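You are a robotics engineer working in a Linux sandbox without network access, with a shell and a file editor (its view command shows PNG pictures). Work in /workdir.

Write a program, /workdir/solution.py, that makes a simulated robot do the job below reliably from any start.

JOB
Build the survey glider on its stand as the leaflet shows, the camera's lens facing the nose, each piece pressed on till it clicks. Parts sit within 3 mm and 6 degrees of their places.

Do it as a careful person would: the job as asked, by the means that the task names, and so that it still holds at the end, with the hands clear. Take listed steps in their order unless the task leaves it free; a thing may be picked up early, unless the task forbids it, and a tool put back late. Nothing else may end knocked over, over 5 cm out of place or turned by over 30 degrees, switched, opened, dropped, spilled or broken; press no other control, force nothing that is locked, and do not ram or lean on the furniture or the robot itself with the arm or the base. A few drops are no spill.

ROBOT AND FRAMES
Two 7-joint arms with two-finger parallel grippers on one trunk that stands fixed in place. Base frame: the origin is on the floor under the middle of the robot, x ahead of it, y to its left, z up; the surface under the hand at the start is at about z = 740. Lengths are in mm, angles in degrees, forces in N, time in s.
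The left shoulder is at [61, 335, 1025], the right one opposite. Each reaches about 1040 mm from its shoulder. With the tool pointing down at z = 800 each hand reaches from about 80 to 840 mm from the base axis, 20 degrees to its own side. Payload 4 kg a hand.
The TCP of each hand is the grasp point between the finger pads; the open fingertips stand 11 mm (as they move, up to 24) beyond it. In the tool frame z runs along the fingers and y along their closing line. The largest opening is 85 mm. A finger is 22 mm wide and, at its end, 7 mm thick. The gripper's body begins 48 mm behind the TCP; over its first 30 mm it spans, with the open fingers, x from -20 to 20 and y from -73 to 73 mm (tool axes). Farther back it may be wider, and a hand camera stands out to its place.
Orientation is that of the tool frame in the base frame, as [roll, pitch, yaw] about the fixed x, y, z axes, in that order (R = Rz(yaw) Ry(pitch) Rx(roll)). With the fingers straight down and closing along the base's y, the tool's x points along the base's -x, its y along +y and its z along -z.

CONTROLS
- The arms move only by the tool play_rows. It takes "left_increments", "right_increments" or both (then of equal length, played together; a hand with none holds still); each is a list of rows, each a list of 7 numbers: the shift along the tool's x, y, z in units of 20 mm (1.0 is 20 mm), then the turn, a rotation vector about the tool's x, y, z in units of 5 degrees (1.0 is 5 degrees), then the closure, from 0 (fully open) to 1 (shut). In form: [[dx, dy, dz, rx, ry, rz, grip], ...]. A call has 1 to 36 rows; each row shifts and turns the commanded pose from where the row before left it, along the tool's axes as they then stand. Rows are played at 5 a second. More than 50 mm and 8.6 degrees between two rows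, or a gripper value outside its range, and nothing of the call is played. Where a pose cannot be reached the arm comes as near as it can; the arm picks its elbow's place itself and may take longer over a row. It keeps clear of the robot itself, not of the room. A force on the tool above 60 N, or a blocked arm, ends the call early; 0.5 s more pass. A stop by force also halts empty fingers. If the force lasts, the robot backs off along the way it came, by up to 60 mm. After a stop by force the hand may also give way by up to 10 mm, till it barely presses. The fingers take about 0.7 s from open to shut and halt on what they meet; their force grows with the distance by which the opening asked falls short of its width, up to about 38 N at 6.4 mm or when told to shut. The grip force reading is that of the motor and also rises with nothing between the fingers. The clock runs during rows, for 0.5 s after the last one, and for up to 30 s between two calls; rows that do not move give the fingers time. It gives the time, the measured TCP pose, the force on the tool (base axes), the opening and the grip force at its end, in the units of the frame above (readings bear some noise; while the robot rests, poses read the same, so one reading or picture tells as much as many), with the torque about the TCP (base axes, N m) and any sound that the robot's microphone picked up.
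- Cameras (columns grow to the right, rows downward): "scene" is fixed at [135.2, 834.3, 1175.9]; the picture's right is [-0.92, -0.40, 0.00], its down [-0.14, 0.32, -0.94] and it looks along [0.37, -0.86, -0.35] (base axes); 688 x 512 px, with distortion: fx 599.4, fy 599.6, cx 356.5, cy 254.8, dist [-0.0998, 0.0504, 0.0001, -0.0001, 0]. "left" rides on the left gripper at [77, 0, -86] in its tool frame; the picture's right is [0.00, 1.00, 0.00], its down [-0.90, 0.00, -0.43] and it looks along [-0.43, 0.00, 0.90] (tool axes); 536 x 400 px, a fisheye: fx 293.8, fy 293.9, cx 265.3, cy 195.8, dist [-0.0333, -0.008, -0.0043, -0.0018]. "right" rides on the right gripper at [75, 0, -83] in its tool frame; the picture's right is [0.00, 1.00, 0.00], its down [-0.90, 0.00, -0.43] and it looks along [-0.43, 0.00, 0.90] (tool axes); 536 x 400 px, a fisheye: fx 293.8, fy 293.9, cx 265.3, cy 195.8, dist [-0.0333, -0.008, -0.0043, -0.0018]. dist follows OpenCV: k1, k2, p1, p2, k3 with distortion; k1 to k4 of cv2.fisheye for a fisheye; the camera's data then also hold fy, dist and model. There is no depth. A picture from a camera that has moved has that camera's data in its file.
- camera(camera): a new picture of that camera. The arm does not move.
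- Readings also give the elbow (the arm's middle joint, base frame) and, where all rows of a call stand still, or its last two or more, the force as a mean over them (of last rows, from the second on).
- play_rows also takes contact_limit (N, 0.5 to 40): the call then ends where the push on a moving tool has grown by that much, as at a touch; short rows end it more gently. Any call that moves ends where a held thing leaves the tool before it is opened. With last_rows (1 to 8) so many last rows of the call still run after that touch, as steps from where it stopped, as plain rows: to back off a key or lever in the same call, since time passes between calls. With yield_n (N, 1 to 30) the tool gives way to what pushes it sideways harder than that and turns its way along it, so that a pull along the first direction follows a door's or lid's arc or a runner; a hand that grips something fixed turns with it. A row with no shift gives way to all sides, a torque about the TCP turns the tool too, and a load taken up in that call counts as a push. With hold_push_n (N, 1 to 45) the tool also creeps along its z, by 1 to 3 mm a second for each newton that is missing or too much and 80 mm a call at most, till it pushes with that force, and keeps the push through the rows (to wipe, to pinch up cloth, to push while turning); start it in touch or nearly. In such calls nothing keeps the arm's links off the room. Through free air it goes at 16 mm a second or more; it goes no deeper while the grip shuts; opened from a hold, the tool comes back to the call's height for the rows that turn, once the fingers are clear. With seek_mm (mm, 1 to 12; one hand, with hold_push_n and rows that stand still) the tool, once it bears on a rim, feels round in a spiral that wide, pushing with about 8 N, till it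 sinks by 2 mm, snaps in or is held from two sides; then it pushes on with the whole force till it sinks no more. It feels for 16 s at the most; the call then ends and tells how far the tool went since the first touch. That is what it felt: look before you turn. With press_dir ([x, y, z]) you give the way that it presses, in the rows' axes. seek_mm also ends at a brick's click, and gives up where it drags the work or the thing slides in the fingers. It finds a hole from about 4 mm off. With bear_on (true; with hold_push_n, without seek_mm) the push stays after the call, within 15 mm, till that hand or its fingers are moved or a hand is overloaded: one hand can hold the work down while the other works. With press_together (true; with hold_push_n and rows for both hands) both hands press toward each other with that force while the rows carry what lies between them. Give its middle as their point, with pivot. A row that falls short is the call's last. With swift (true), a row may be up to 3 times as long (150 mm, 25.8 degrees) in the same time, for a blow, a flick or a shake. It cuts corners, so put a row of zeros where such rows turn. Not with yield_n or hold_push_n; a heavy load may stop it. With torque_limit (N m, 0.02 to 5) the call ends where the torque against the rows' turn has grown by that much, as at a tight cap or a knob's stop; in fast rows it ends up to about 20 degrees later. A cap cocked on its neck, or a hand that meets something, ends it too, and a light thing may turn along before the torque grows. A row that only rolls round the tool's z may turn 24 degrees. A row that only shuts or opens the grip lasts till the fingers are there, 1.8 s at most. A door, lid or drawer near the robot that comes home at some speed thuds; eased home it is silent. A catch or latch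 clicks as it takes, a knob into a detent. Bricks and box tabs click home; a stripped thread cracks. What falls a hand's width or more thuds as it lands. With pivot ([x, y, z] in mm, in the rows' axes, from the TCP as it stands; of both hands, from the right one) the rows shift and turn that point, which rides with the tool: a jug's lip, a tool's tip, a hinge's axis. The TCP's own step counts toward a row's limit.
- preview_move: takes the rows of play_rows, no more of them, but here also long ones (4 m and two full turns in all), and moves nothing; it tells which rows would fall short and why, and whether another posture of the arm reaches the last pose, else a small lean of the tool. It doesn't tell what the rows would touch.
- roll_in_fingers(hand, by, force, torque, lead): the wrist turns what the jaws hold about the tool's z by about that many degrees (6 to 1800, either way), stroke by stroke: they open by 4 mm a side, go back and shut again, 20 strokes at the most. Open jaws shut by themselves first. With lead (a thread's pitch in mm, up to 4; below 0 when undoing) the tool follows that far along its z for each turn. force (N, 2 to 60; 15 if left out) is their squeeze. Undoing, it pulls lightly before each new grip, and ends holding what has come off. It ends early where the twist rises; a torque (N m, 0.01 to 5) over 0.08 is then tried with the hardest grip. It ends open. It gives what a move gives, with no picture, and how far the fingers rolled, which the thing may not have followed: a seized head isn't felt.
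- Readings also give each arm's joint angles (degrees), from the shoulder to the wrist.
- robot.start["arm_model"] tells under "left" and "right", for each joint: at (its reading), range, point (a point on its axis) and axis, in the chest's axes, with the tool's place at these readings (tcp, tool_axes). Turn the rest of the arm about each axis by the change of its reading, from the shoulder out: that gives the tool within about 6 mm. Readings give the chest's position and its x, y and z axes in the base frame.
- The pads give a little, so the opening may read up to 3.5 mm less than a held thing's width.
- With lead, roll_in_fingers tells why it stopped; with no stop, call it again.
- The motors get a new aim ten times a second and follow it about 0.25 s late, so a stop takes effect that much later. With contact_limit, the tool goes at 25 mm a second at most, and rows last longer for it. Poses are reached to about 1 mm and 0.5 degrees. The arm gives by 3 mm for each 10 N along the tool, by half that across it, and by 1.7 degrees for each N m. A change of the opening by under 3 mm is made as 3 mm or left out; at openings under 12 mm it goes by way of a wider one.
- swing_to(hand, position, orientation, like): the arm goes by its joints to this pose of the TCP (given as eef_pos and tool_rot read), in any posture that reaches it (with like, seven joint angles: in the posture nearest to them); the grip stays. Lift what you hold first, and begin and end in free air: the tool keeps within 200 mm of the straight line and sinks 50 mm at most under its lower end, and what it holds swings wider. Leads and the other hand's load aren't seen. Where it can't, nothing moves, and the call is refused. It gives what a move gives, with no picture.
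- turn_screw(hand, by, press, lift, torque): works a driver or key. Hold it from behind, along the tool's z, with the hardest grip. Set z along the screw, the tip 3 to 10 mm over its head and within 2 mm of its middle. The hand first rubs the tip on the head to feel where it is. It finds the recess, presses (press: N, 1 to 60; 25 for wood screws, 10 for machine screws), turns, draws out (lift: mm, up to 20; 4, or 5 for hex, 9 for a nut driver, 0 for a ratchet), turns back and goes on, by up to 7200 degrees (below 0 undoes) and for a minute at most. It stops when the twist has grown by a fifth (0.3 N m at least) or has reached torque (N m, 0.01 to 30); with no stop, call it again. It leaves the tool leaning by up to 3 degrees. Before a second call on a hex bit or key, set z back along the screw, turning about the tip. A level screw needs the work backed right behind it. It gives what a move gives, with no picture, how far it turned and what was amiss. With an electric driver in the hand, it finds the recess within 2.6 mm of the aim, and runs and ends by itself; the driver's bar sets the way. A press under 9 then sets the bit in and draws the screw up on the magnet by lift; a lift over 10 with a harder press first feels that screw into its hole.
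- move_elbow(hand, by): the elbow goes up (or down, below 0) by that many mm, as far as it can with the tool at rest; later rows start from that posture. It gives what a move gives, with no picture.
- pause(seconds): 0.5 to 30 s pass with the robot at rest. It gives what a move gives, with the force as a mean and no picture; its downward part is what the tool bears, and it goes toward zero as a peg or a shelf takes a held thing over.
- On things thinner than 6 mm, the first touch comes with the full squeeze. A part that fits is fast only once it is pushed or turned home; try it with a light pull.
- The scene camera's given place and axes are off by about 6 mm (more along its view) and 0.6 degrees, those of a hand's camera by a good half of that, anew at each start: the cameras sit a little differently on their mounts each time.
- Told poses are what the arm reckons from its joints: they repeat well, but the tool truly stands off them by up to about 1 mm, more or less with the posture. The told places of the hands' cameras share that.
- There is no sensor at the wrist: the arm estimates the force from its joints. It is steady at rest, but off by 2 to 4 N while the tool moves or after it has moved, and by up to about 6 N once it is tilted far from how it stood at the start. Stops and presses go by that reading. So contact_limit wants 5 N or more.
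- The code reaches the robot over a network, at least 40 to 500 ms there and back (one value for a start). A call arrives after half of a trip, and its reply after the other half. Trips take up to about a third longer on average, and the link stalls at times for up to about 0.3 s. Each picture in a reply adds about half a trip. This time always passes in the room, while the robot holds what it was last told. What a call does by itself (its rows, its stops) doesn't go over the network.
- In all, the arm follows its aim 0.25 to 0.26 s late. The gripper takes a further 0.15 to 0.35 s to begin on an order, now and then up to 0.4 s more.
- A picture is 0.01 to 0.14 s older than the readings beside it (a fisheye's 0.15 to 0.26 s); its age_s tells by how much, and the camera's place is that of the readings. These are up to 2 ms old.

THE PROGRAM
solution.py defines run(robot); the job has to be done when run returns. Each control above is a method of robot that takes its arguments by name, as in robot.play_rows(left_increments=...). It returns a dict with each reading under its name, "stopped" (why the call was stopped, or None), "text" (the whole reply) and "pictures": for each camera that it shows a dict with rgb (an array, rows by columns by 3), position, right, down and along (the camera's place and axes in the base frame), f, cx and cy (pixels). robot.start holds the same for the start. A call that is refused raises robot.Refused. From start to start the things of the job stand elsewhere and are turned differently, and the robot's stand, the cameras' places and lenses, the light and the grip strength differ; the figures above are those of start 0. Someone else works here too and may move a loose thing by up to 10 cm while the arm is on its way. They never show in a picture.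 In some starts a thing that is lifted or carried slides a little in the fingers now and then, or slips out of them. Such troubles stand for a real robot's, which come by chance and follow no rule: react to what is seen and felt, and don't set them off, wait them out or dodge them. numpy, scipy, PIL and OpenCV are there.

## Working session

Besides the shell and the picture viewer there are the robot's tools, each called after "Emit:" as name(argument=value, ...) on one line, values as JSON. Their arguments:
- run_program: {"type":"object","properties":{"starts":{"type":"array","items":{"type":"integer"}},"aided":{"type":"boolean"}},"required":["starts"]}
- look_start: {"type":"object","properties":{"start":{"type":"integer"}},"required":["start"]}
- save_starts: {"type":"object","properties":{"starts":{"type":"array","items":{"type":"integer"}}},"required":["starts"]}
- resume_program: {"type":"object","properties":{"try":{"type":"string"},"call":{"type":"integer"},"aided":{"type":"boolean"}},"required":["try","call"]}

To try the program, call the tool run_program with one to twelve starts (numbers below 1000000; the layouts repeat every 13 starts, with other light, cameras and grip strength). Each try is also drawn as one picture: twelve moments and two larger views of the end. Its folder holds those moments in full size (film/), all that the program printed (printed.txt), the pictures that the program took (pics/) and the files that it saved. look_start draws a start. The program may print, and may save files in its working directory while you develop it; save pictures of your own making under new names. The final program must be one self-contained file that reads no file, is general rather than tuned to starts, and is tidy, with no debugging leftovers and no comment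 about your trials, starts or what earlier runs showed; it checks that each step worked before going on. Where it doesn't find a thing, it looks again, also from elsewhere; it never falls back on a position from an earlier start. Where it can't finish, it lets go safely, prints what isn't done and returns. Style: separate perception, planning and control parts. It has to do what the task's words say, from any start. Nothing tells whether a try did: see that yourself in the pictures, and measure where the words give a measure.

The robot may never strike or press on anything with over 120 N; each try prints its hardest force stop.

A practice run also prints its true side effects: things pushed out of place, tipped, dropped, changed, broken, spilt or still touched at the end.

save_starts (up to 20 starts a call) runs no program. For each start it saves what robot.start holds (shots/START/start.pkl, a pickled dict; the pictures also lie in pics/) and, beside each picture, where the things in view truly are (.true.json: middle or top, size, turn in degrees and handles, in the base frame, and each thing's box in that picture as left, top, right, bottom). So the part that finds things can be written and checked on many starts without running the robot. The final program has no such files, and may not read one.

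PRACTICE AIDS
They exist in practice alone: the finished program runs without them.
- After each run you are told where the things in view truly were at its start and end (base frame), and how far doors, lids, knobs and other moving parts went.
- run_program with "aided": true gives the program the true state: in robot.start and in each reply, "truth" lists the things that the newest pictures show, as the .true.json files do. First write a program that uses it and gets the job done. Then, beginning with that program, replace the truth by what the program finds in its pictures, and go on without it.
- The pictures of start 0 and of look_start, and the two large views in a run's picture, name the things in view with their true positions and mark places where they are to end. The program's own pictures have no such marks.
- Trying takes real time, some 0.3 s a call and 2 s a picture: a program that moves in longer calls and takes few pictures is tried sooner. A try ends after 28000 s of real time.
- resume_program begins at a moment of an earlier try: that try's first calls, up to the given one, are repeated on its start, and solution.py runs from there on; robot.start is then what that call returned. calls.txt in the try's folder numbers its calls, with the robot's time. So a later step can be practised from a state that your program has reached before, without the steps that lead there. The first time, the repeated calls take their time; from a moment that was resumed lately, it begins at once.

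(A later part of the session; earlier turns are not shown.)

View /workdir/v/a.png

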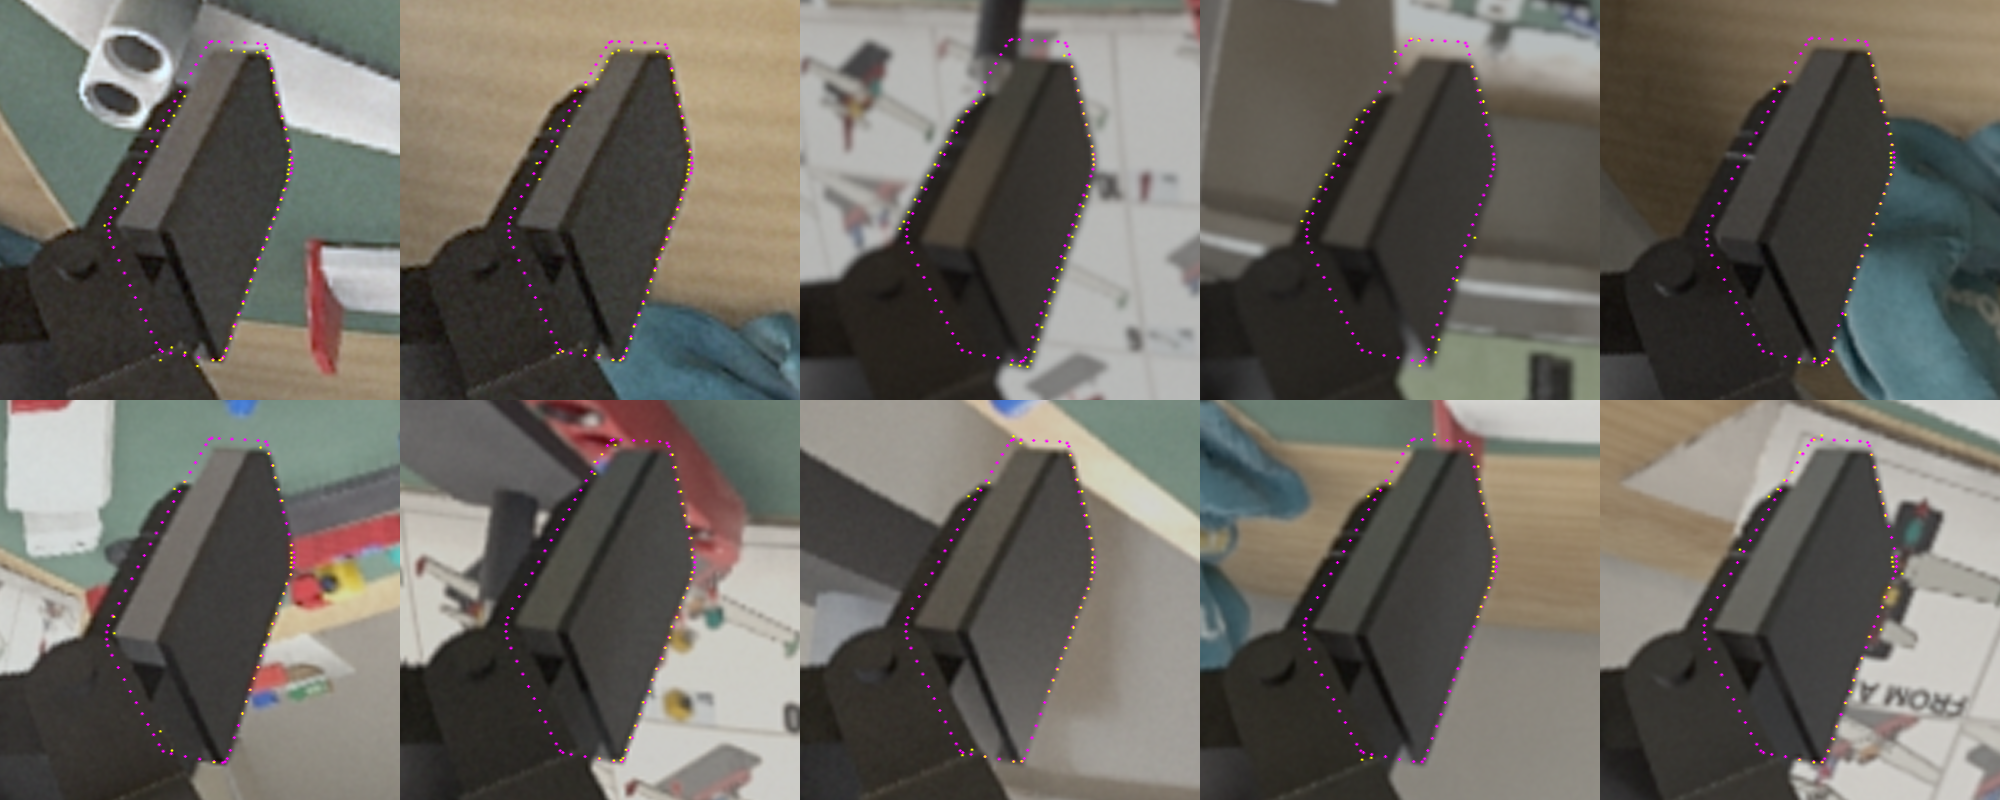

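```bash
cd /workdir; ls -la . src dev runs; wc -l src/* dev/*.py; cat src/a_geometry.py
```

```text
.:
total 44
drwxr-xr-x  9 agent agent 4096 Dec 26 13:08 .
drwxr-xr-x 22 root  root  4096 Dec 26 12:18 ..
drwxr-xr-x  2 agent agent 4096 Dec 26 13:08 dev
drwxr-xr-x  2 agent agent 4096 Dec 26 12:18 pics
drwxr-xr-x 10 agent agent 4096 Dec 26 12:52 runs
drwxr-xr-x 35 agent agent 4096 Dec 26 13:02 shots
-rw-r--r--  1 agent agent 4627 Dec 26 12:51 solution.py
drwxr-xr-x  2 agent agent 4096 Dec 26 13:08 src
drwxr-xr-x  3 agent agent 4096 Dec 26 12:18 start0
drwxr-xr-x  2 agent agent 4096 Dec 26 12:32 v

dev:
total 44
drwxr-xr-x 2 agent agent 4096 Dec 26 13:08 .
drwxr-xr-x 9 agent agent 4096 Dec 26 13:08 ..
-rw-r--r-- 1 agent agent 3251 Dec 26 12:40 base.py
-rw-r--r-- 1 agent agent 1159 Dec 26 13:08 cal1.py
-rw-r--r-- 1 agent agent 1663 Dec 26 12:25 cam.py
-rw-r--r-- 1 agent agent 1612 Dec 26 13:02 colstat.py
-rw-r--r-- 1 agent agent  886 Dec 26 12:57 crops.py
-rw-r--r-- 1 agent agent  374 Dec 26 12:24 lay.py
-rw-r--r-- 1 agent agent 3381 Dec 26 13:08 pm.py
-rw-r--r-- 1 agent agent  743 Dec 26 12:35 sheet.py
-rw-r--r-- 1 agent agent 1538 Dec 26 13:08 tools.py

runs:
total 40
drwxr-xr-x 10 agent agent 4096 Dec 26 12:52 .
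drwxr-xr-x  9 agent agent 4096 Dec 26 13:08 ..
drwxr-xr-x  4 agent agent 4096 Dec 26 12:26 002_start0
drwxr-xr-x  4 agent agent 4096 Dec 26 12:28 003_start0
drwxr-xr-x  4 agent agent 4096 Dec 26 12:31 004_start0
drwxr-xr-x  4 agent agent 4096 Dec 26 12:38 005_start0
drwxr-xr-x  4 agent agent 4096 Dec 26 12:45 006_start18
drwxr-xr-x  4 agent agent 4096 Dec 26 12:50 007_start13
drwxr-xr-x  4 agent agent 4096 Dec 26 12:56 008_start15
drwxr-xr-x  4 agent agent 4096 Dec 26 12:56 008_start20

src:
total 32
drwxr-xr-x 2 agent agent  4096 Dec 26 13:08 .
drwxr-xr-x 9 agent agent  4096 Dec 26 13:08 ..
-rw-r--r-- 1 agent agent  7303 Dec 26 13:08 a_geometry.py
-rw-r--r-- 1 agent agent 12538 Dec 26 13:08 c_vision.py
  178 src/a_geometry.py
  235 src/c_vision.py
   51 dev/base.py
   17 dev/cal1.py
   30 dev/cam.py
   27 dev/colstat.py
   12 dev/crops.py
    9 dev/lay.py
   55 dev/pm.py
   15 dev/sheet.py
   26 dev/tools.py
  655 total
"""Builds the survey glider on its stand.

Every piece is found in the hand cameras by fitting a model of its outline, picked up, passed to the
other hand if it lies on its side, lined up over its seat under both cameras and pressed on till it
clicks. Lengths are in mm, angles in degrees, forces in N; a pose is a 4 x 4 matrix.
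"""
import functools
import itertools
import re
from dataclasses import dataclass, field

import cv2
import numpy as np
from scipy.spatial import ConvexHull
from scipy.spatial.transform import Rotation

# ======================================================================================================
# Geometry
# ======================================================================================================

X, Y, Z = np.eye(3)


def unit(v):
    v = np.asarray(v, float)
    return v / np.maximum(np.linalg.norm(v, axis=-1, keepdims=True), 1e-12)


def pose(rotation=np.eye(3), at=(0, 0, 0)):
    matrix = np.eye(4)
    matrix[:3, :3], matrix[:3, 3] = rotation, at
    return matrix


def shift(v):
    return pose(at=v)


def turn(vector, about=(0, 0, 0)):
    """The turn by a rotation vector (degrees) about a point."""
    rotation = Rotation.from_rotvec(np.radians(vector)).as_matrix()
    return pose(rotation, np.asarray(about, float) - rotation @ about)


def turn_between(a, b):
    """The rotation vector (degrees, base axes) that takes the axes of pose a to those of pose b."""
    return np.degrees(Rotation.from_matrix(b[:3, :3] @ a[:3, :3].T).as_rotvec())


def frame(y, z, at=(0, 0, 0)):
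    """The pose with this z axis, and with its y axis as near to y as can be."""
    z = unit(z)
    x = unit(np.cross(y, z))
    return pose(np.column_stack([x, np.cross(z, x), z]), at)


def inverse(matrix):
    return pose(matrix[:3, :3].T, -matrix[:3, :3].T @ matrix[:3, 3])


def apply(matrix, points):
    return np.asarray(points, float) @ matrix[:3, :3].T + matrix[:3, 3]


def angle(a, b):
    return float(np.degrees(np.arccos(np.clip(unit(a) @ unit(b), -1, 1))))


def apart(a, b, point=(0, 0, 0)):
    """How far two poses of a thing differ: the distance at one of its points, and the angle."""
    return float(np.linalg.norm(apply(a, point) - apply(b, point))), float(np.linalg.norm(turn_between(a, b)))


def ramp(value, low, high):
    return np.clip((value - low) / (high - low), 0, 1)


class Solid:
    """A convex piece of one colour, with its face planes and with points sampled along its edges."""

    def __init__(self, colour, corners, spacing=2.0):
        self.colour, self.corners = colour, np.asarray(corners, float)
        hull = ConvexHull(self.corners)
        self.planes = np.unique(hull.equations.round(6), axis=0)
        self.centre = (self.corners.min(0) + self.corners.max(0)) / 2
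        self.radius = np.linalg.norm(self.corners - self.centre, axis=1).max()
        face, slot = np.nonzero(hull.neighbors > np.arange(len(hull.neighbors))[:, None])
        sides = np.stack([hull.equations[face, :3], hull.equations[hull.neighbors[face, slot], :3]], 1)
        ends = np.stack([hull.simplices[face, (slot + 1) % 3], hull.simplices[face, (slot + 2) % 3]], 1)
        bent = (sides[:, 0] * sides[:, 1]).sum(1) < 0.99999
        sides, ends = sides[bent], ends[bent]
        lengths = np.linalg.norm(self.corners[ends[:, 1]] - self.corners[ends[:, 0]], axis=1)
        counts = np.maximum(1, np.round(lengths / spacing)).astype(int)
        edge = np.repeat(np.arange(len(ends)), counts)
        self.ends, self.sides = ends[edge], sides[edge]
        self.share = np.concatenate([(np.arange(n) + 0.5) / n for n in counts])[:, None]
        span = self.corners[self.ends[:, 1]] - self.corners[self.ends[:, 0]]
        self.points = self.corners[self.ends[:, 0]] + self.share * span
        self.steps = span / counts[edge, None]
        self.skin = np.vstack([self.corners, self.points])

    def distance(self, points):
        """Signed distance of points; too small rather than too large beside an edge."""
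        return (points @ self.planes[:, :3].T + self.planes[:, 3]).max(-1)

    def entry(self, eye, rays):
        """How far each unit ray from the eye goes till it enters; infinite where it misses."""
        result = np.full(len(rays), np.inf)
        offset = self.centre - eye
        near = np.nonzero(offset @ offset - (rays @ offset) ** 2 < self.radius ** 2)[0]
        if len(near):
            slope = rays[near] @ self.planes[:, :3].T
            depth = -(self.planes[:, :3] @ eye + self.planes[:, 3]) / np.where(slope == 0, 1e-12, slope)
            enter = np.where(slope < 0, depth, -np.inf).max(1)
            leave = np.where(slope >= 0, depth, np.inf).min(1)
            result[near] = np.where((enter < leave) & (enter > 0), enter, np.inf)
        return result


class Shape:
    """A rigid thing made of convex solids. The first solid has the thing's main colour."""

    def __init__(self, solids):
        self.solids = solids
        self.corners = np.vstack([solid.corners for solid in solids])
        self.centre = (self.corners.min(0) + self.corners.max(0)) / 2
        self.radius = np.linalg.norm(self.corners - self.centre, axis=1).max()
        self.centres = np.array([solid.centre for solid in solids])
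        self.radii = np.array([solid.radius for solid in solids])


def gap(shape, place, others, limit=15.0):
    """The clearance, up to limit, between a placed shape and a list of (shape, pose); below 0 in overlap."""
    best = limit
    for other, other_place in others:
        there = inverse(other_place) @ place
        centres = apply(there, shape.centres)
        loose = np.linalg.norm(centres[:, None] - other.centres, axis=2) - shape.radii[:, None] - other.radii
        back = inverse(there)
        for i, j in zip(*np.nonzero(loose < best)):
            a, b = shape.solids[i], other.solids[j]
            if b.distance(centres[i]) - a.radius > best or a.distance(apply(back, b.centre)) - b.radius > best:
                continue
            for solid, points in ((b, apply(there, a.skin)), (a, apply(back, b.skin))):
                points = points[((points - solid.centre) ** 2).sum(1) < (solid.radius + max(best, 0)) ** 2]
                if len(points):
                    best = min(best, solid.distance(points).min())
    return float(best)


def circle(radius, centre=(0, 0), sides=24):
    around = np.linspace(0, 2 * np.pi, sides, endpoint=False)
    return np.column_stack([np.cos(around), np.sin(around)]) * radius + centre


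def rounded(half_x, half_y, radius, sides=16):
    """The outline of a rectangle with round corners."""
    return np.vstack([circle(radius, (sx * (half_x - radius), sy * (half_y - radius)), sides)
                      for sx in (-1, 1) for sy in (-1, 1)])


def stack(*layers):
    """The corners of (outline, height) layers."""
    return np.vstack([np.column_stack([outline, np.full(len(outline), z)]) for outline, z in layers])


def prism(outline, bottom, top):
    return stack((outline, bottom), (outline, top))


def box(xs, ys, zs):
    return np.array(list(itertools.product(xs, ys, zs)), float)


def lathe(profile, centre=(0, 0), sides=24):
    """The corners of a round thing with a profile of (radius, height)."""
    return stack(*[(circle(radius, centre, sides), z) for radius, z in profile])
```

```bash
cd /workdir; cat src/c_vision.py; cat dev/pm.py
```

```text
# ======================================================================================================
# Perception: pictures, colours and outline fitting
# ======================================================================================================

BOARD_GREEN = np.array([81.0, 100.0, 88.7], np.float32)


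def board_colour(rgb):
    """The colour of the board in a picture, or None if it shows too little of it."""
    small = cv2.resize(rgb, None, fx=0.25, fy=0.25, interpolation=cv2.INTER_AREA).reshape(-1, 3) + 4.0
    red, blue = np.log(small[:, 0] / small[:, 1]), np.log(small[:, 2] / small[:, 1])
    green = (red < -0.03) & (red > -0.55) & (blue < 0.03) & (blue > -0.45) & (small[:, 1] > 35)
    return np.median(small[green], 0) if green.mean() > 0.03 else None


def likeness(colour, rgb):
    """How much (0 to 1) balanced pixels look like one of the kit's colours."""
    a, b = np.log(rgb[..., 0] / rgb[..., 1]), np.log(rgb[..., 2] / rgb[..., 1])
    light = np.log(rgb.max(-1) / BOARD_GREEN[1])
    if colour == "blue":
        return ramp(b, 0.12, 0.3) * ramp(b - a, 0.25, 0.5)
    if colour == "red":
        return ramp(a, 0.15, 0.35) * ramp(b + 0.25 * a, -0.15, 0.0)
    if colour == "orange":
        return ramp(a, 0.3, 0.45) * ramp(-b - 0.25 * a, 0.0, 0.2)
    if colour == "yellow":
        return ramp(-b, 0.45, 0.7) * ramp(a, 0.48, 0.36)
    if colour == "teal":
        return ramp(-a, 0.35, 0.55) * ramp(np.abs(b + 0.02), 0.27, 0.17)
    if colour == "green":
        return ramp(-a, 0.28, 0.42) * ramp(-b, 0.2, 0.32)
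    if colour == "board":
        return ramp(-a, 0.04, 0.14) * ramp(-a, 0.6, 0.45) * ramp(b, 0.12, 0.02)
    if colour == "wood":
        return ramp(a, 0.0, 0.08) * ramp(a - b, 0.12, 0.25) * ramp(a, 0.5, 0.38)
    neutral = ramp(a, -0.17, -0.07) * ramp(a - b, 0.33, 0.2) * ramp(b - a, 0.4, 0.25)
    if colour == "white":
        return neutral * ramp(light, 0.1, 0.4)
    return np.maximum(neutral * ramp(light, 0.5, 0.2), ramp(light, -0.9, -1.3))


class View:
    """A fisheye picture, balanced on the board's green, with the true place of its camera."""

    def __init__(self, picture, camera, green, hands=()):
        self.rgb = (picture["rgb"].astype(np.float32) + 4) * (BOARD_GREEN / green).astype(np.float32)
        self.focal = np.array([picture["f"], picture["fy"]])
        self.middle = np.array([picture["cx"], picture["cy"]])
        self.bend = np.asarray(picture["dist"], float)
        self.camera, self.hands = camera, list(hands)

    @property
    def eye(self):
        return self.camera[:3, 3]

    def project(self, points):
        local = (points - self.eye) @ self.camera[:3, :3]
        off = np.maximum(np.hypot(local[..., 0], local[..., 1]), 1e-9)
        theta = np.minimum(np.arctan2(off, local[..., 2]), 1.35)
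        bent = theta * np.polyval([*self.bend[::-1], 1], theta ** 2)
        return local[..., :2] * (bent / off)[..., None] * self.focal + self.middle

    def shows(self, pixels, margin=4):
        height, width = self.rgb.shape[:2]
        inside = (pixels > margin).all(-1) & (pixels < [width - margin, height - margin]).all(-1)
        return inside & (np.linalg.norm(pixels - self.middle, axis=-1) < 0.53 * width - margin)

    def sample(self, pixels):
        """The colours at a 2-D array of pixels."""
        return cv2.remap(self.rgb, pixels.astype(np.float32), None, cv2.INTER_LINEAR,
                         borderMode=cv2.BORDER_REPLICATE)


@dataclass
class Body:
    """A shape being fitted. It is expected at prior, within slack (mm, then degrees) along the given axes."""
    shape: Shape
    place: np.ndarray
    slack: tuple = (20, 20, 20, 30, 30, 30)
    axes: np.ndarray = field(default_factory=lambda: np.eye(3))
    pivot: np.ndarray = None
    support: float = 0.0
    seen: float = 0.0

    def __post_init__(self):
        self.prior = self.place.copy()
        self.pivot = self.shape.centre if self.pivot is None else np.asarray(self.pivot, float)


def outline(view, shape, place, blockers=()):
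    """The visible points of a shape's outline, as a list of (solid, indices into its points)."""
    eye = apply(inverse(place), view.eye)
    found, aims, colours = [], [], []
    for solid in shape.solids:
        if solid.colour is not None:
            facing = np.einsum("ijk,ik->ij", solid.sides, eye - solid.points) > 0
            index = np.nonzero(facing[:, 0] != facing[:, 1])[0]
            index = index[view.shows(view.project(apply(place, solid.points[index])))]
            found.append((solid, index))
            aims.append(solid.points[index] + 0.5 * outward(solid, index, eye))
            colours += [solid.colour] * len(index)
    aims, colours = apply(place, np.vstack(aims)) - view.eye, np.array(colours, str)
    rays, depth = unit(aims), np.linalg.norm(aims, axis=1)
    free = np.ones(len(rays), bool)
    for other, other_place in [(shape, place), *blockers, *view.hands]:
        there = inverse(other_place)
        other_eye, other_rays = apply(there, view.eye), rays @ there[:3, :3].T
        for solid in other.solids:
            entry = solid.entry(other_eye, other_rays)
            free &= ~((entry < depth - 1) | (np.isfinite(entry) & (colours == solid.colour)))
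    splits = np.split(free, np.cumsum([len(index) for _, index in found])[:-1])
    return [(solid, index[keep]) for (solid, index), keep in zip(found, splits) if keep.any()]


def outward(solid, index, eye):
    """Unit vectors across the line of sight that point out of a solid at points of its outline."""
    normal = unit(np.cross(solid.steps[index], solid.points[index] - eye))
    return normal * np.sign((normal * solid.sides[index].sum(1)).sum(1))[:, None]


class Trace:
    """The outline of a body in one view, and the edges of the picture that go with it."""

    def __init__(self, view, body, blockers):
        self.view, self.body = view, body
        self.parts = outline(view, body.shape, body.place, blockers)
        eye = apply(inverse(body.place), view.eye)
        none = [np.zeros((0, 3))]
        self.points = np.vstack(none + [solid.points[index] for solid, index in self.parts])
        steps = np.vstack(none + [solid.steps[index] for solid, index in self.parts])
        out = np.vstack(none + [outward(solid, index, eye) for solid, index in self.parts])
        self.colours = np.array([solid.colour for solid, index in self.parts for _ in index], str)
        pixels = self.pixels()
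        along = self.pixels(steps) - pixels
        self.length = np.linalg.norm(along, axis=1)
        self.normal = unit(along[:, ::-1] * [1, -1])
        self.normal *= np.sign((self.normal * (self.pixels(out) - pixels)).sum(1))[:, None]
        self.edges, self.trust = pixels, np.zeros(len(pixels))

    def pixels(self, offset=0.0):
        return self.view.project(apply(self.body.place, self.points + offset))

    def search(self, reach):
        """Looks across the outline, up to reach pixels, for the edge where the body's colour ends."""
        if not len(self.points):
            return
        pixels, steps = self.pixels(), np.arange(-reach - 4, reach + 5)
        line = pixels[:, None] + steps[:, None] * self.normal[:, None]
        side = (self.normal[:, ::-1] * [0.7, -0.7])[:, None]
        profile = (self.view.sample(line + side) + self.view.sample(line - side)) / 2
        alike = np.zeros(profile.shape[:2])
        for colour in np.unique(self.colours):
            alike[self.colours == colour] = likeness(colour, profile[self.colours == colour])
        change = np.linalg.norm(profile[:, 2:] - profile[:, :-2], axis=2) / (profile[:, 1:-1].mean(2) + 60)
        before, here, after = change[:, 2:-4], change[:, 3:-3], change[:, 4:-2]
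        inner = np.maximum(alike[:, 1:-7], np.maximum(alike[:, 2:-6], alike[:, 3:-5]))
        outer = np.minimum(alike[:, 6:-2], alike[:, 7:-1])
        trust = (here >= before) & (here > after)
        trust = trust * ramp(here, 0.03, 0.14) * ramp(inner - outer, -0.1, 0.6) * (0.25 + 0.75 * inner)
        merit = trust * np.sqrt(here) * np.exp(-0.6 * (steps[4:-4] / reach) ** 2)
        pick = np.arange(len(line)), merit.argmax(1)
        fine = 0.5 * (after[pick] - before[pick]) / np.maximum(2 * here[pick] - before[pick] - after[pick], 1e-6)
        self.edges = pixels + (steps[4:-4][pick[1]] + np.clip(fine, -0.5, 0.5))[:, None] * self.normal
        self.trust = trust[pick]

    def misses(self):
        return ((self.edges - self.pixels()) * self.normal).sum(1)

    def slopes(self):
        """How the outline moves across itself for a shift (base axes) and a turn about the body's pivot."""
        points = apply(self.body.place, self.points)
        pixels = self.view.project(points)
        by_shift = np.column_stack([((self.view.project(points + 0.1 * axis) - pixels) * self.normal).sum(1) * 10
                                    for axis in np.eye(3)])
        return np.hstack([by_shift, np.radians(np.cross(points - apply(self.body.place, self.body.pivot), by_shift))])


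def fit(bodies, views, blockers=(), reaches=(10, 5, 3, 2), view_slack=None):
    """Moves the bodies till their outlines lie on the edges in all views, and rates each body's support.

    view_slack tells for each view by how many mm its camera may be shifted to agree with the others.
    """
    view_slack = view_slack or [0.01] * len(views)
    origins = [view.camera for view in views]
    size = 6 * len(bodies) + 3 * len(views)
    for reach in reaches:
        traces = [(6 * i, 6 * len(bodies) + 3 * j,
                   Trace(view, body, [*blockers, *[(b.shape, b.place) for b in bodies if b is not body]]))
                  for i, body in enumerate(bodies) for j, view in enumerate(views)]
        for spread in (0.7 * reach, 0.35 * reach):
            for _, _, trace in traces:
                trace.search(reach)
            for _ in range(2):
                matrix, pull = np.zeros((size, size)), np.zeros(size)
                for i, j, trace in traces:
                    misses, slopes = trace.misses(), trace.slopes()
                    weight = trace.trust * np.minimum(trace.length / 3, 1.5) / (1 + (misses / spread) ** 2) ** 2
                    slopes, slots = np.hstack([slopes, -slopes[:, :3]]), np.r_[i:i + 6, j:j + 3]
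                    matrix[np.ix_(slots, slots)] += slopes.T * weight @ slopes / (0.3 + spread) ** 2
                    pull[slots] += slopes.T * weight @ misses / (0.3 + spread) ** 2
                for i, body in enumerate(bodies):
                    axes, slots = np.kron(np.eye(2), body.axes), slice(6 * i, 6 * i + 6)
                    stiffness = axes / np.square(body.slack) @ axes.T
                    matrix[slots, slots] += stiffness
                    pull[slots] += stiffness @ np.r_[apply(body.prior, body.pivot) - apply(body.place, body.pivot),
                                                     turn_between(body.place, body.prior)]
                for j, view in enumerate(views):
                    slots = slice(6 * len(bodies) + 3 * j, 6 * len(bodies) + 3 * j + 3)
                    matrix[slots, slots] += np.eye(3) / view_slack[j] ** 2
                    pull[slots] += (origins[j][:3, 3] - view.eye) / view_slack[j] ** 2
                step = np.linalg.solve(matrix, pull)
                for body, move in zip(bodies, step[:6 * len(bodies)].reshape(-1, 6)):
                    body.place = shift(move[:3]) @ turn(move[3:], apply(body.place, body.pivot)) @ body.place
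                for view, move in zip(views, step[6 * len(bodies):].reshape(-1, 3)):
                    view.camera = shift(move) @ view.camera
    for body in bodies:
        rate(body, [trace for _, _, trace in traces if trace.body is body])
    for view, origin in zip(views, origins):
        view.camera = origin
    return [trace for _, _, trace in traces]


def rate(body, traces):
    """Sets the share of the body's outline that lies on edges; a small second colour counts extra."""
    length = np.concatenate([trace.length for trace in traces])
    colours = np.concatenate([trace.colours for trace in traces])
    agree = np.concatenate([trace.trust * np.exp(-0.5 * (trace.misses() / 1.1) ** 2) for trace in traces])
    body.seen, shares, weights = float(length.sum()), [0.0], [1e-6]
    for colour in np.unique(colours):
        total = length[colours == colour].sum() + 1e-6
        shares.append((length * agree)[colours == colour].sum() / total)
        weights.append(np.sqrt(total))
    body.support = float(np.average(shares, weights=weights))

# parametric models for measuring
from a_geometry import *
def stad(r,h=10): return np.vstack([circle(r,(h,0)),circle(r,(-h,0))])
def hub(r,z0,z1,c): return stack((stad(r-c),z0),(stad(r),z0+c),(stad(r),z1-c),(stad(r-c),z1))
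P={}
def model(**defaults):
    def deco(f): P[f.__name__]=(f,defaults); return f
    return deco
@model(r=9.4,h=19.6,nose=129.6,n1=110,n2=120,w2=6.3,n3=126,w3=3.3,ring=8.2)
def beam(r,h,nose,n1,n2,w2,n3,w3,ring):
    o=np.vstack([circle(r,(-100,0)),[[n1,r],[n1,-r],[n2,w2],[n2,-w2],[n3,w3],[n3,-w3],[nose,.8],[nose,-.8]]])
    return [('red',prism(o,0,h))]+[('blue',prism(circle(ring,(x,0)),h-1,h+.05)) for x in(40,20,-60,-80)]
@model(hx=122,hy=38,rc=9,t=8,rp=7.6,sh=50)
def stand(hx,hy,rc,t,rp,sh):
    return [('dark',prism(rounded(hx,hy,rc),0,t))]+[('dark',prism(circle(rp,(x,0)),t,sh)) for x in(-100,100)]+[(None,lathe([(6,sh),(6,66),(4.5,67.6)],(x,0))) for x in(-100,100)]
@model(r=6,L=59.6,rc=7.5,zc=19.8,tc=1.0,c=.5)
def long(r,L,rc,zc,tc,c):
    return [('blue',lathe([(r-c,0),(r,c),(r,L-c),(r-c,L)])),('blue',lathe([(r,zc-tc-1),(rc,zc-tc/2),(rc,zc+tc/2),(r,zc+tc+1)]))]
@model(r=6,L=39.6,rc=7.5,tc=1.0,c=.5)
def short(r,L,rc,tc,c):
    zc=L/2
    return [('dark',lathe([(r-c,0),(r,c),(r,L-c),(r-c,L)])),('dark',lathe([(r,zc-tc-1),(rc,zc-tc/2),(rc,zc+tc/2),(r,zc+tc+1)]))]
@model(r=9.4,h=19.6)
def clamp(r,h): return [('orange',hub(r,0,h,.6))]
def wing(s,col,z0,z1,r,bx,y0,y1,h,le,te,y2,le2,te2,t0,t1,y3,wh,wl,wt):
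    def sec(y,l,t,th): return [[l,y,0],[t,y,0],[l,y,th*.45],[l+(t-l)*.15,y,th],[l+(t-l)*.4,y,th],[t,y,1]]
    S=[('white',np.array(sec(y1,le,te,t0)+sec(y2,le2,te2,t1))),('white',box((-bx,bx),(y0,y1),(0,h))),('white',hub(r,z0,z1,.5)),('white',box((-14,14),(5,y0+1),(z0,z1))),
       (col,np.array([[x,y,z] for y in(y2,y3) for x,z in((le2,0),(te2,0),(wl,wh),(wt,wh))]))]
    return [(c,v*[1,s,1]) for c,v in S]
W=dict(r=9.4,bx=19,y0=10.5,y1=26,h=19.6,le=28,te=-28,y2=187,le2=18,te2=-20,t0=7,t1=5,y3=190.6,wh=27,wl=-4,wt=-22)
@model(z0=0,z1=9.8,**W)
def green(**k): return wing(-1,'green',**k)
@model(z0=9.8,z1=19.6,**W)
def red(**k): return wing(1,'red',**k)
@model(r=9.4,h=19.6,y0=8,le=19,te=-17,y1=72,le2=-3,te2=-24,t0=6,t1=4)
def tail(r,h,y0,le,te,y1,le2,te2,t0,t1):
    def sec(y,l,t,th): return [[l,y,0],[t,y,0],[l,y,th*.45],[l+(t-l)*.15,y,th],[l+(t-l)*.4,y,th],[t,y,1]]
    b=np.array(sec(y0,le,te,t0)+sec(y1,le2,te2,t1))
    return [('white',hub(r,0,h,.6)),('white',b),('white',b*[1,-1,1])]
@model(r=9.4,h=19.6,le=17,te=-18,H=70,le2=-12,te2=-30,t=3)
def fin(r,h,le,te,H,le2,te2,t):
    return [('red',hub(r,0,h,.6)),('red',np.array([[x,y,z] for y in(-t,t) for x,z in((le,h),(te,h),(le2,H),(te2,H))]))]
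@model(hx=14,hy=13,h=30,rl=7.5,xl=22,zl=17,c=1.2)
def pod(hx,hy,h,rl,xl,zl,c):
    return [('yellow',stack((rounded(hx,hy,2),0),(rounded(hx,hy,2),h-c),(rounded(hx-c,hy-c,2),h))),('dark',prism(circle(rl,(0,zl)),hx,xl)[:,[2,0,1]])]
@model(a=19.5,b=11.5,h=29,s1=.98,s2=.92,s3=.8,s4=.55,s5=.2)
def canopy(a,b,h,s1,s2,s3,s4,s5):
    return [('teal',stack(*[(circle(1,sides=32)*[a*s,b*s],z*h) for s,z in((1,0),(s1,.35),(s2,.62),(s3,.8),(s4,.93),(s5,1))]))]
@model(hx=11,y0=42.5,y1=50,tip=10.8,L=37.5,rc=2)
def pads(hx,y0,y1,tip,L,rc):
    o=rounded(hx,L/2,rc)+[0,tip-L/2]
    v=prism(o,y0,y1)[:,[0,2,1]]
    return [('dark',v),('dark',v*[1,-1,1])]
def make(n,**k):
    f,d=P[n]; return Shape([Solid(c,v) for c,v in f(**{**d,**k})])
```

```bash
cd /workdir; cat dev/tools.py dev/cal1.py dev/base.py dev/cam.py dev/lay.py
```

```text
import sys,pickle,json,os,time
sys.path[:0]=['/workdir/src','/workdir/dev']
import numpy as np, cv2
def load(*names):
    g={'__name__':'sol'}
    import types; m=types.ModuleType('sol'); sys.modules['sol']=m
    for n in names: exec(compile(open(f'/workdir/src/{n}.py').read(),f'/workdir/src/{n}.py','exec'),m.__dict__)
    return m
def told(p):
    M=np.array([p['right'],p['down'],p['along']],float); u,_,v=np.linalg.svd(M); T=np.eye(4); T[:3,:3]=(u@v).T; T[:3,3]=p['position']; return T
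def draw(traces,px=330,pad=12,gamma=.75):
    traces=[t for t in traces if len(t.points)]
    if not traces: return np.zeros((px,px,3),np.uint8)
    v=traces[0].view; U=np.vstack([t.pixels() for t in traces]); c=(U.min(0)+U.max(0))/2; half=(U.max(0)-U.min(0)).max()/2+pad; s=px/2/half
    M=np.array([[s,0,px/2-s*c[0]],[0,s,px/2-s*c[1]]])
    im=cv2.warpAffine(v.rgb,M,(px,px),flags=cv2.INTER_CUBIC); im=(255*np.clip(im/260,0,1)**gamma).astype(np.uint8)[:,:,::-1].copy()
    for t in traces:
        for u,e,w in zip(t.pixels(),t.edges,t.trust):
            q=u*s+M[:,2]; cv2.circle(im,(int(q[0]*8),int(q[1]*8)),7,(255,0,255),-1,cv2.LINE_AA,3)
            if w>.2: q=e*s+M[:,2]; cv2.circle(im,(int(q[0]*8),int(q[1]*8)),5,(0,255,255),-1,cv2.LINE_AA,3)
    return im
def grid(ims,f,n=6):
    ims=list(ims)
    while len(ims)%n: ims.append(ims[0]*0)
    cv2.imwrite(f,np.vstack([np.hstack(ims[i:i+n]) for i in range(0,len(ims),n)]))
def label(im,t): cv2.putText(im,t,(4,14),0,.45,(0,0,0),3); cv2.putText(im,t,(4,14),0,.45,(255,255,255),1); return im
from tools import *
S=load('a_geometry','c_vision'); from sol import *; import pm
def toolpose(r,h): return pose(Rotation.from_euler('xyz',r[h+'_tool_rot'],degrees=True).as_matrix(),r[h+'_eef_pos'])
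ims=[]
for run,h in [('004_start0','right'),('008_start20','left'),('008_start20','right'),('008_start15','left'),('008_start15','right')]:
    A=[s for s in pickle.load(open(f'runs/{run}/shots.pkl','rb')) if s['cam']==h]
    C=np.array([inverse(toolpose(s['read'],h))@told(s['pic']) for s in A]); mount=np.median(C,0); u,_,v=np.linalg.svd(mount[:3,:3]); mount[:3,:3]=u@v
    for sub in (A[0:12:2],A[1:12:2]):
        views=[View(s['pic'],mount,board_colour(s['pic']['rgb'])) for s in sub if board_colour(s['pic']['rgb']) is not None]
        b=Body(pm.make('pads'),np.eye(4),(6,6,6,.05,.05,.05)); t0=time.time()
        tr=fit([b],views,reaches=(16,10,5,3,2))
        print(run,h,b.place[:3,3].round(2),turn_between(np.eye(4),b.place).round(2),round(b.support,2),time.time()-t0)
    for t in tr[:2]:
        k=t.pixels()[:,0]<268
        for a in('points','edges','trust'): setattr(t,a,getattr(t,a)[k])
        ims.append(draw([t],400))
grid(ims,'v/a.png',5)
import numpy as np, cv2, pickle, os, time
from scipy.spatial.transform import Rotation as Rot
def Rm(rpy): return Rot.from_euler('xyz',rpy,degrees=True).as_matrix()
def rv(v): return Rot.from_rotvec(np.radians(v)).as_matrix()
def Rz(a): return rv([0,0,a])
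DOWN=np.diag([-1.,1,-1])
def unit(v): v=np.asarray(v,float); return v/np.linalg.norm(v)
class Dev:
    def __init__(s,robot):
        s.r=robot; s.last=robot.start; s.cmd={}; s.grip={'left':0.,'right':0.}; s.shots=[]
    def pose(s,h): return np.array(s.last[h+'_eef_pos']),Rm(s.last[h+'_tool_rot'])
    def rows(s,h,p,R,step=45,astep=8,start=None):
        p0,R0=s.cmd.get(h) or s.pose(h); s.cmd[h]=(p,R)
        w=Rot.from_matrix(R0.T@R).as_rotvec()
        n=int(max(1,np.ceil(np.linalg.norm(p-p0)/step),np.ceil(np.degrees(np.linalg.norm(w))/astep)))
        out=[]
        for i in range(n):
            Ri=R0@Rot.from_rotvec(w*i/n).as_matrix()
            out.append([float(x) for x in [*(Ri.T@(p-p0)/n/20),*(np.degrees(w)/n/5),s.grip[h]]])
        return out
    def go(s,h,p,R=None,step=45,astep=8,**k):
        if R is None: R=s.pose(h)[1]
        rows=s.rows(h,np.array(p,float),R,step,astep); rows+=[[0,0,0,0,0,0,s.grip[h]]]*2
        for i in range(0,len(rows),36):
            s.last=s.r.play_rows(**{h+'_increments':rows[i:i+36]},**k)
            if s.last['stopped']: print('STOP',s.last['stopped']); s.cmd.pop(h); break
        q,Q=s.pose(h)
        if np.linalg.norm(q-p)>2 or extra(s.last): print(extra(s.last),h,'go',np.round(p,1),'err',np.round(q-p,1),np.round(np.degrees(Rot.from_matrix(Q@R.T).as_rotvec()),1),'F',s.last[h+'_contact_force'],'w',s.last[h+'_grip_width'],'t',s.last['t'])
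        return s.last
    def setgrip(s,h,g,n=1):
        s.grip[h]=g
        s.last=s.r.play_rows(**{h+'_increments':[[0,0,0,0,0,0,g]]*n})
        print(h,'grip',g,s.last[h+'_grip_width'],s.last[h+'_finger_force'],'t',s.last['t'])
    def shot(s,cam,name=None):
        r=s.r.camera(camera=cam)
        s.shots.append(dict(name=name,cam=cam,pic=r['pictures'][cam],read={k:v for k,v in s.last.items() if k!="pictures"},rep={k:v for k,v in r.items() if k!="pictures"}))
        return r['pictures'][cam]
    def save(s,f='shots.pkl'): pickle.dump(s.shots,open(f,'wb'))
CAMP=np.array([76,0,-85.]); CAMR=np.array([[0,1,0],[-.902,0,-.431],[-.431,0,.902]]).T
def look_pose(target,dirn,dist,down):
    z=unit(dirn); y=unit(np.array(down,float)-z*np.dot(down,z)); x=np.cross(y,z)
    Rc=np.column_stack([x,y,z]); R=Rot.from_matrix(Rc@CAMR.T).as_matrix()
    return np.array(target)-z*dist-R@CAMP,R
def extra(r): return [l for l in r['text'].split('\n') if not l.startswith(('left_','right_','chest','t:')) and 'joints allow' not in l]
def show(d,h,tag):
    r=d.last; print(tag,'p',r[h+'_eef_pos'],'r',r[h+'_tool_rot'],'F',r[h+'_contact_force'],'M',r[h+'_moment'],'w',r[h+'_grip_width'],r[h+'_finger_force'],'t',r['t'],[e[:150] for e in extra(r) if not e.startswith('stopped in')],(r['stopped'] or '')[:60])
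def rel(d,h,v,n=1,tag='rel',still=0,**k):
    R=d.pose(h)[1]; s=R.T@np.array(v,float)/20/n
    d.last=d.r.play_rows(**{h+'_increments':[[*map(float,s),0,0,0,d.grip[h]]]*n+[[0,0,0,0,0,0,d.grip[h]]]*still},**k); show(d,h,tag); d.cmd.pop(h,0)
def fine(d,h,p,R):
    d.go(h,p,R); d.go(h,p,R)
import numpy as np, cv2
def axes(p): 
    M=np.array([p['right'],p['down'],p['along']],float); u,_,v=np.linalg.svd(M); return u@v
def project(p,X):
    X=np.asarray(X,float); c=(X-np.array(p['position']))@axes(p).T
    k=np.asarray(p['dist'])
    if p['model']=='fisheye':
        r=np.hypot(c[...,0],c[...,1]); th=np.arctan2(r,c[...,2]); t2=th*th
        s=th*(1+t2*(k[0]+t2*(k[1]+t2*(k[2]+t2*k[3]))))/np.maximum(r,1e-9)
        x,y=c[...,0]*s,c[...,1]*s
    else:
        x,y=c[...,0]/c[...,2],c[...,1]/c[...,2]; r2=x*x+y*y; s=1+r2*(k[0]+r2*(k[1]+r2*k[4]))
        x,y=x*s+2*k[2]*x*y+k[3]*(r2+2*x*x),y*s+k[2]*(r2+2*y*y)+2*k[3]*x*y
    return np.stack([x*p['f']+p['cx'],y*p['fy']+p['cy']],-1)
def rays(p,uv):
    uv=np.asarray(uv,float).reshape(-1,1,2); K=np.array([[p['f'],0,p['cx']],[0,p['fy'],p['cy']],[0,0,1]])
    n=(cv2.fisheye.undistortPoints(uv,K,np.asarray(p['dist'],float)) if p['model']=='fisheye' else cv2.undistortPoints(uv,K,np.asarray(p['dist'],float))).reshape(-1,2)
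    d=np.c_[n,np.ones(len(n))]@axes(p); return d/np.linalg.norm(d,axis=1,keepdims=True)
def onplane(p,uv,z):
    d=rays(p,uv); o=np.array(p['position']); return o+d*((z-o[2])/d[:,2:3])
def tri(ps,uvs):
    A=np.zeros((3,3));b=np.zeros(3)
    for p,uv in zip(ps,uvs):
        d=rays(p,uv)[0]; M=np.eye(3)-np.outer(d,d); A+=M; b+=M@np.array(p['position'])
    return np.linalg.solve(A,b)
def ortho(p,o,ex,ey,w,h,sc):
    u,v=np.meshgrid((np.arange(int(w*sc))+.5)/sc-w/2,(np.arange(int(h*sc))+.5)/sc-h/2)
    X=np.array(o,float)+u[...,None]*np.array(ex)+v[...,None]*np.array(ey)
    m=project(p,X).astype(np.float32)
    return cv2.remap(p['rgb'],m[...,0],m[...,1],cv2.INTER_CUBIC)
import json,glob,sys
for s in map(int,sys.argv[1:]):
    print('---',s)
    th={}
    for c in ['scene','left','right']:
        d=json.load(open(f'shots/{s}/pics/000_{c}.true.json'))
        for t in d['things']:
            th[(t['name'],tuple(t.get('centre',t.get('top',[]))))]=t
    for k,t in th.items(): print('  ',*[v for k,v in t.items() if k not in('box','size')])
```

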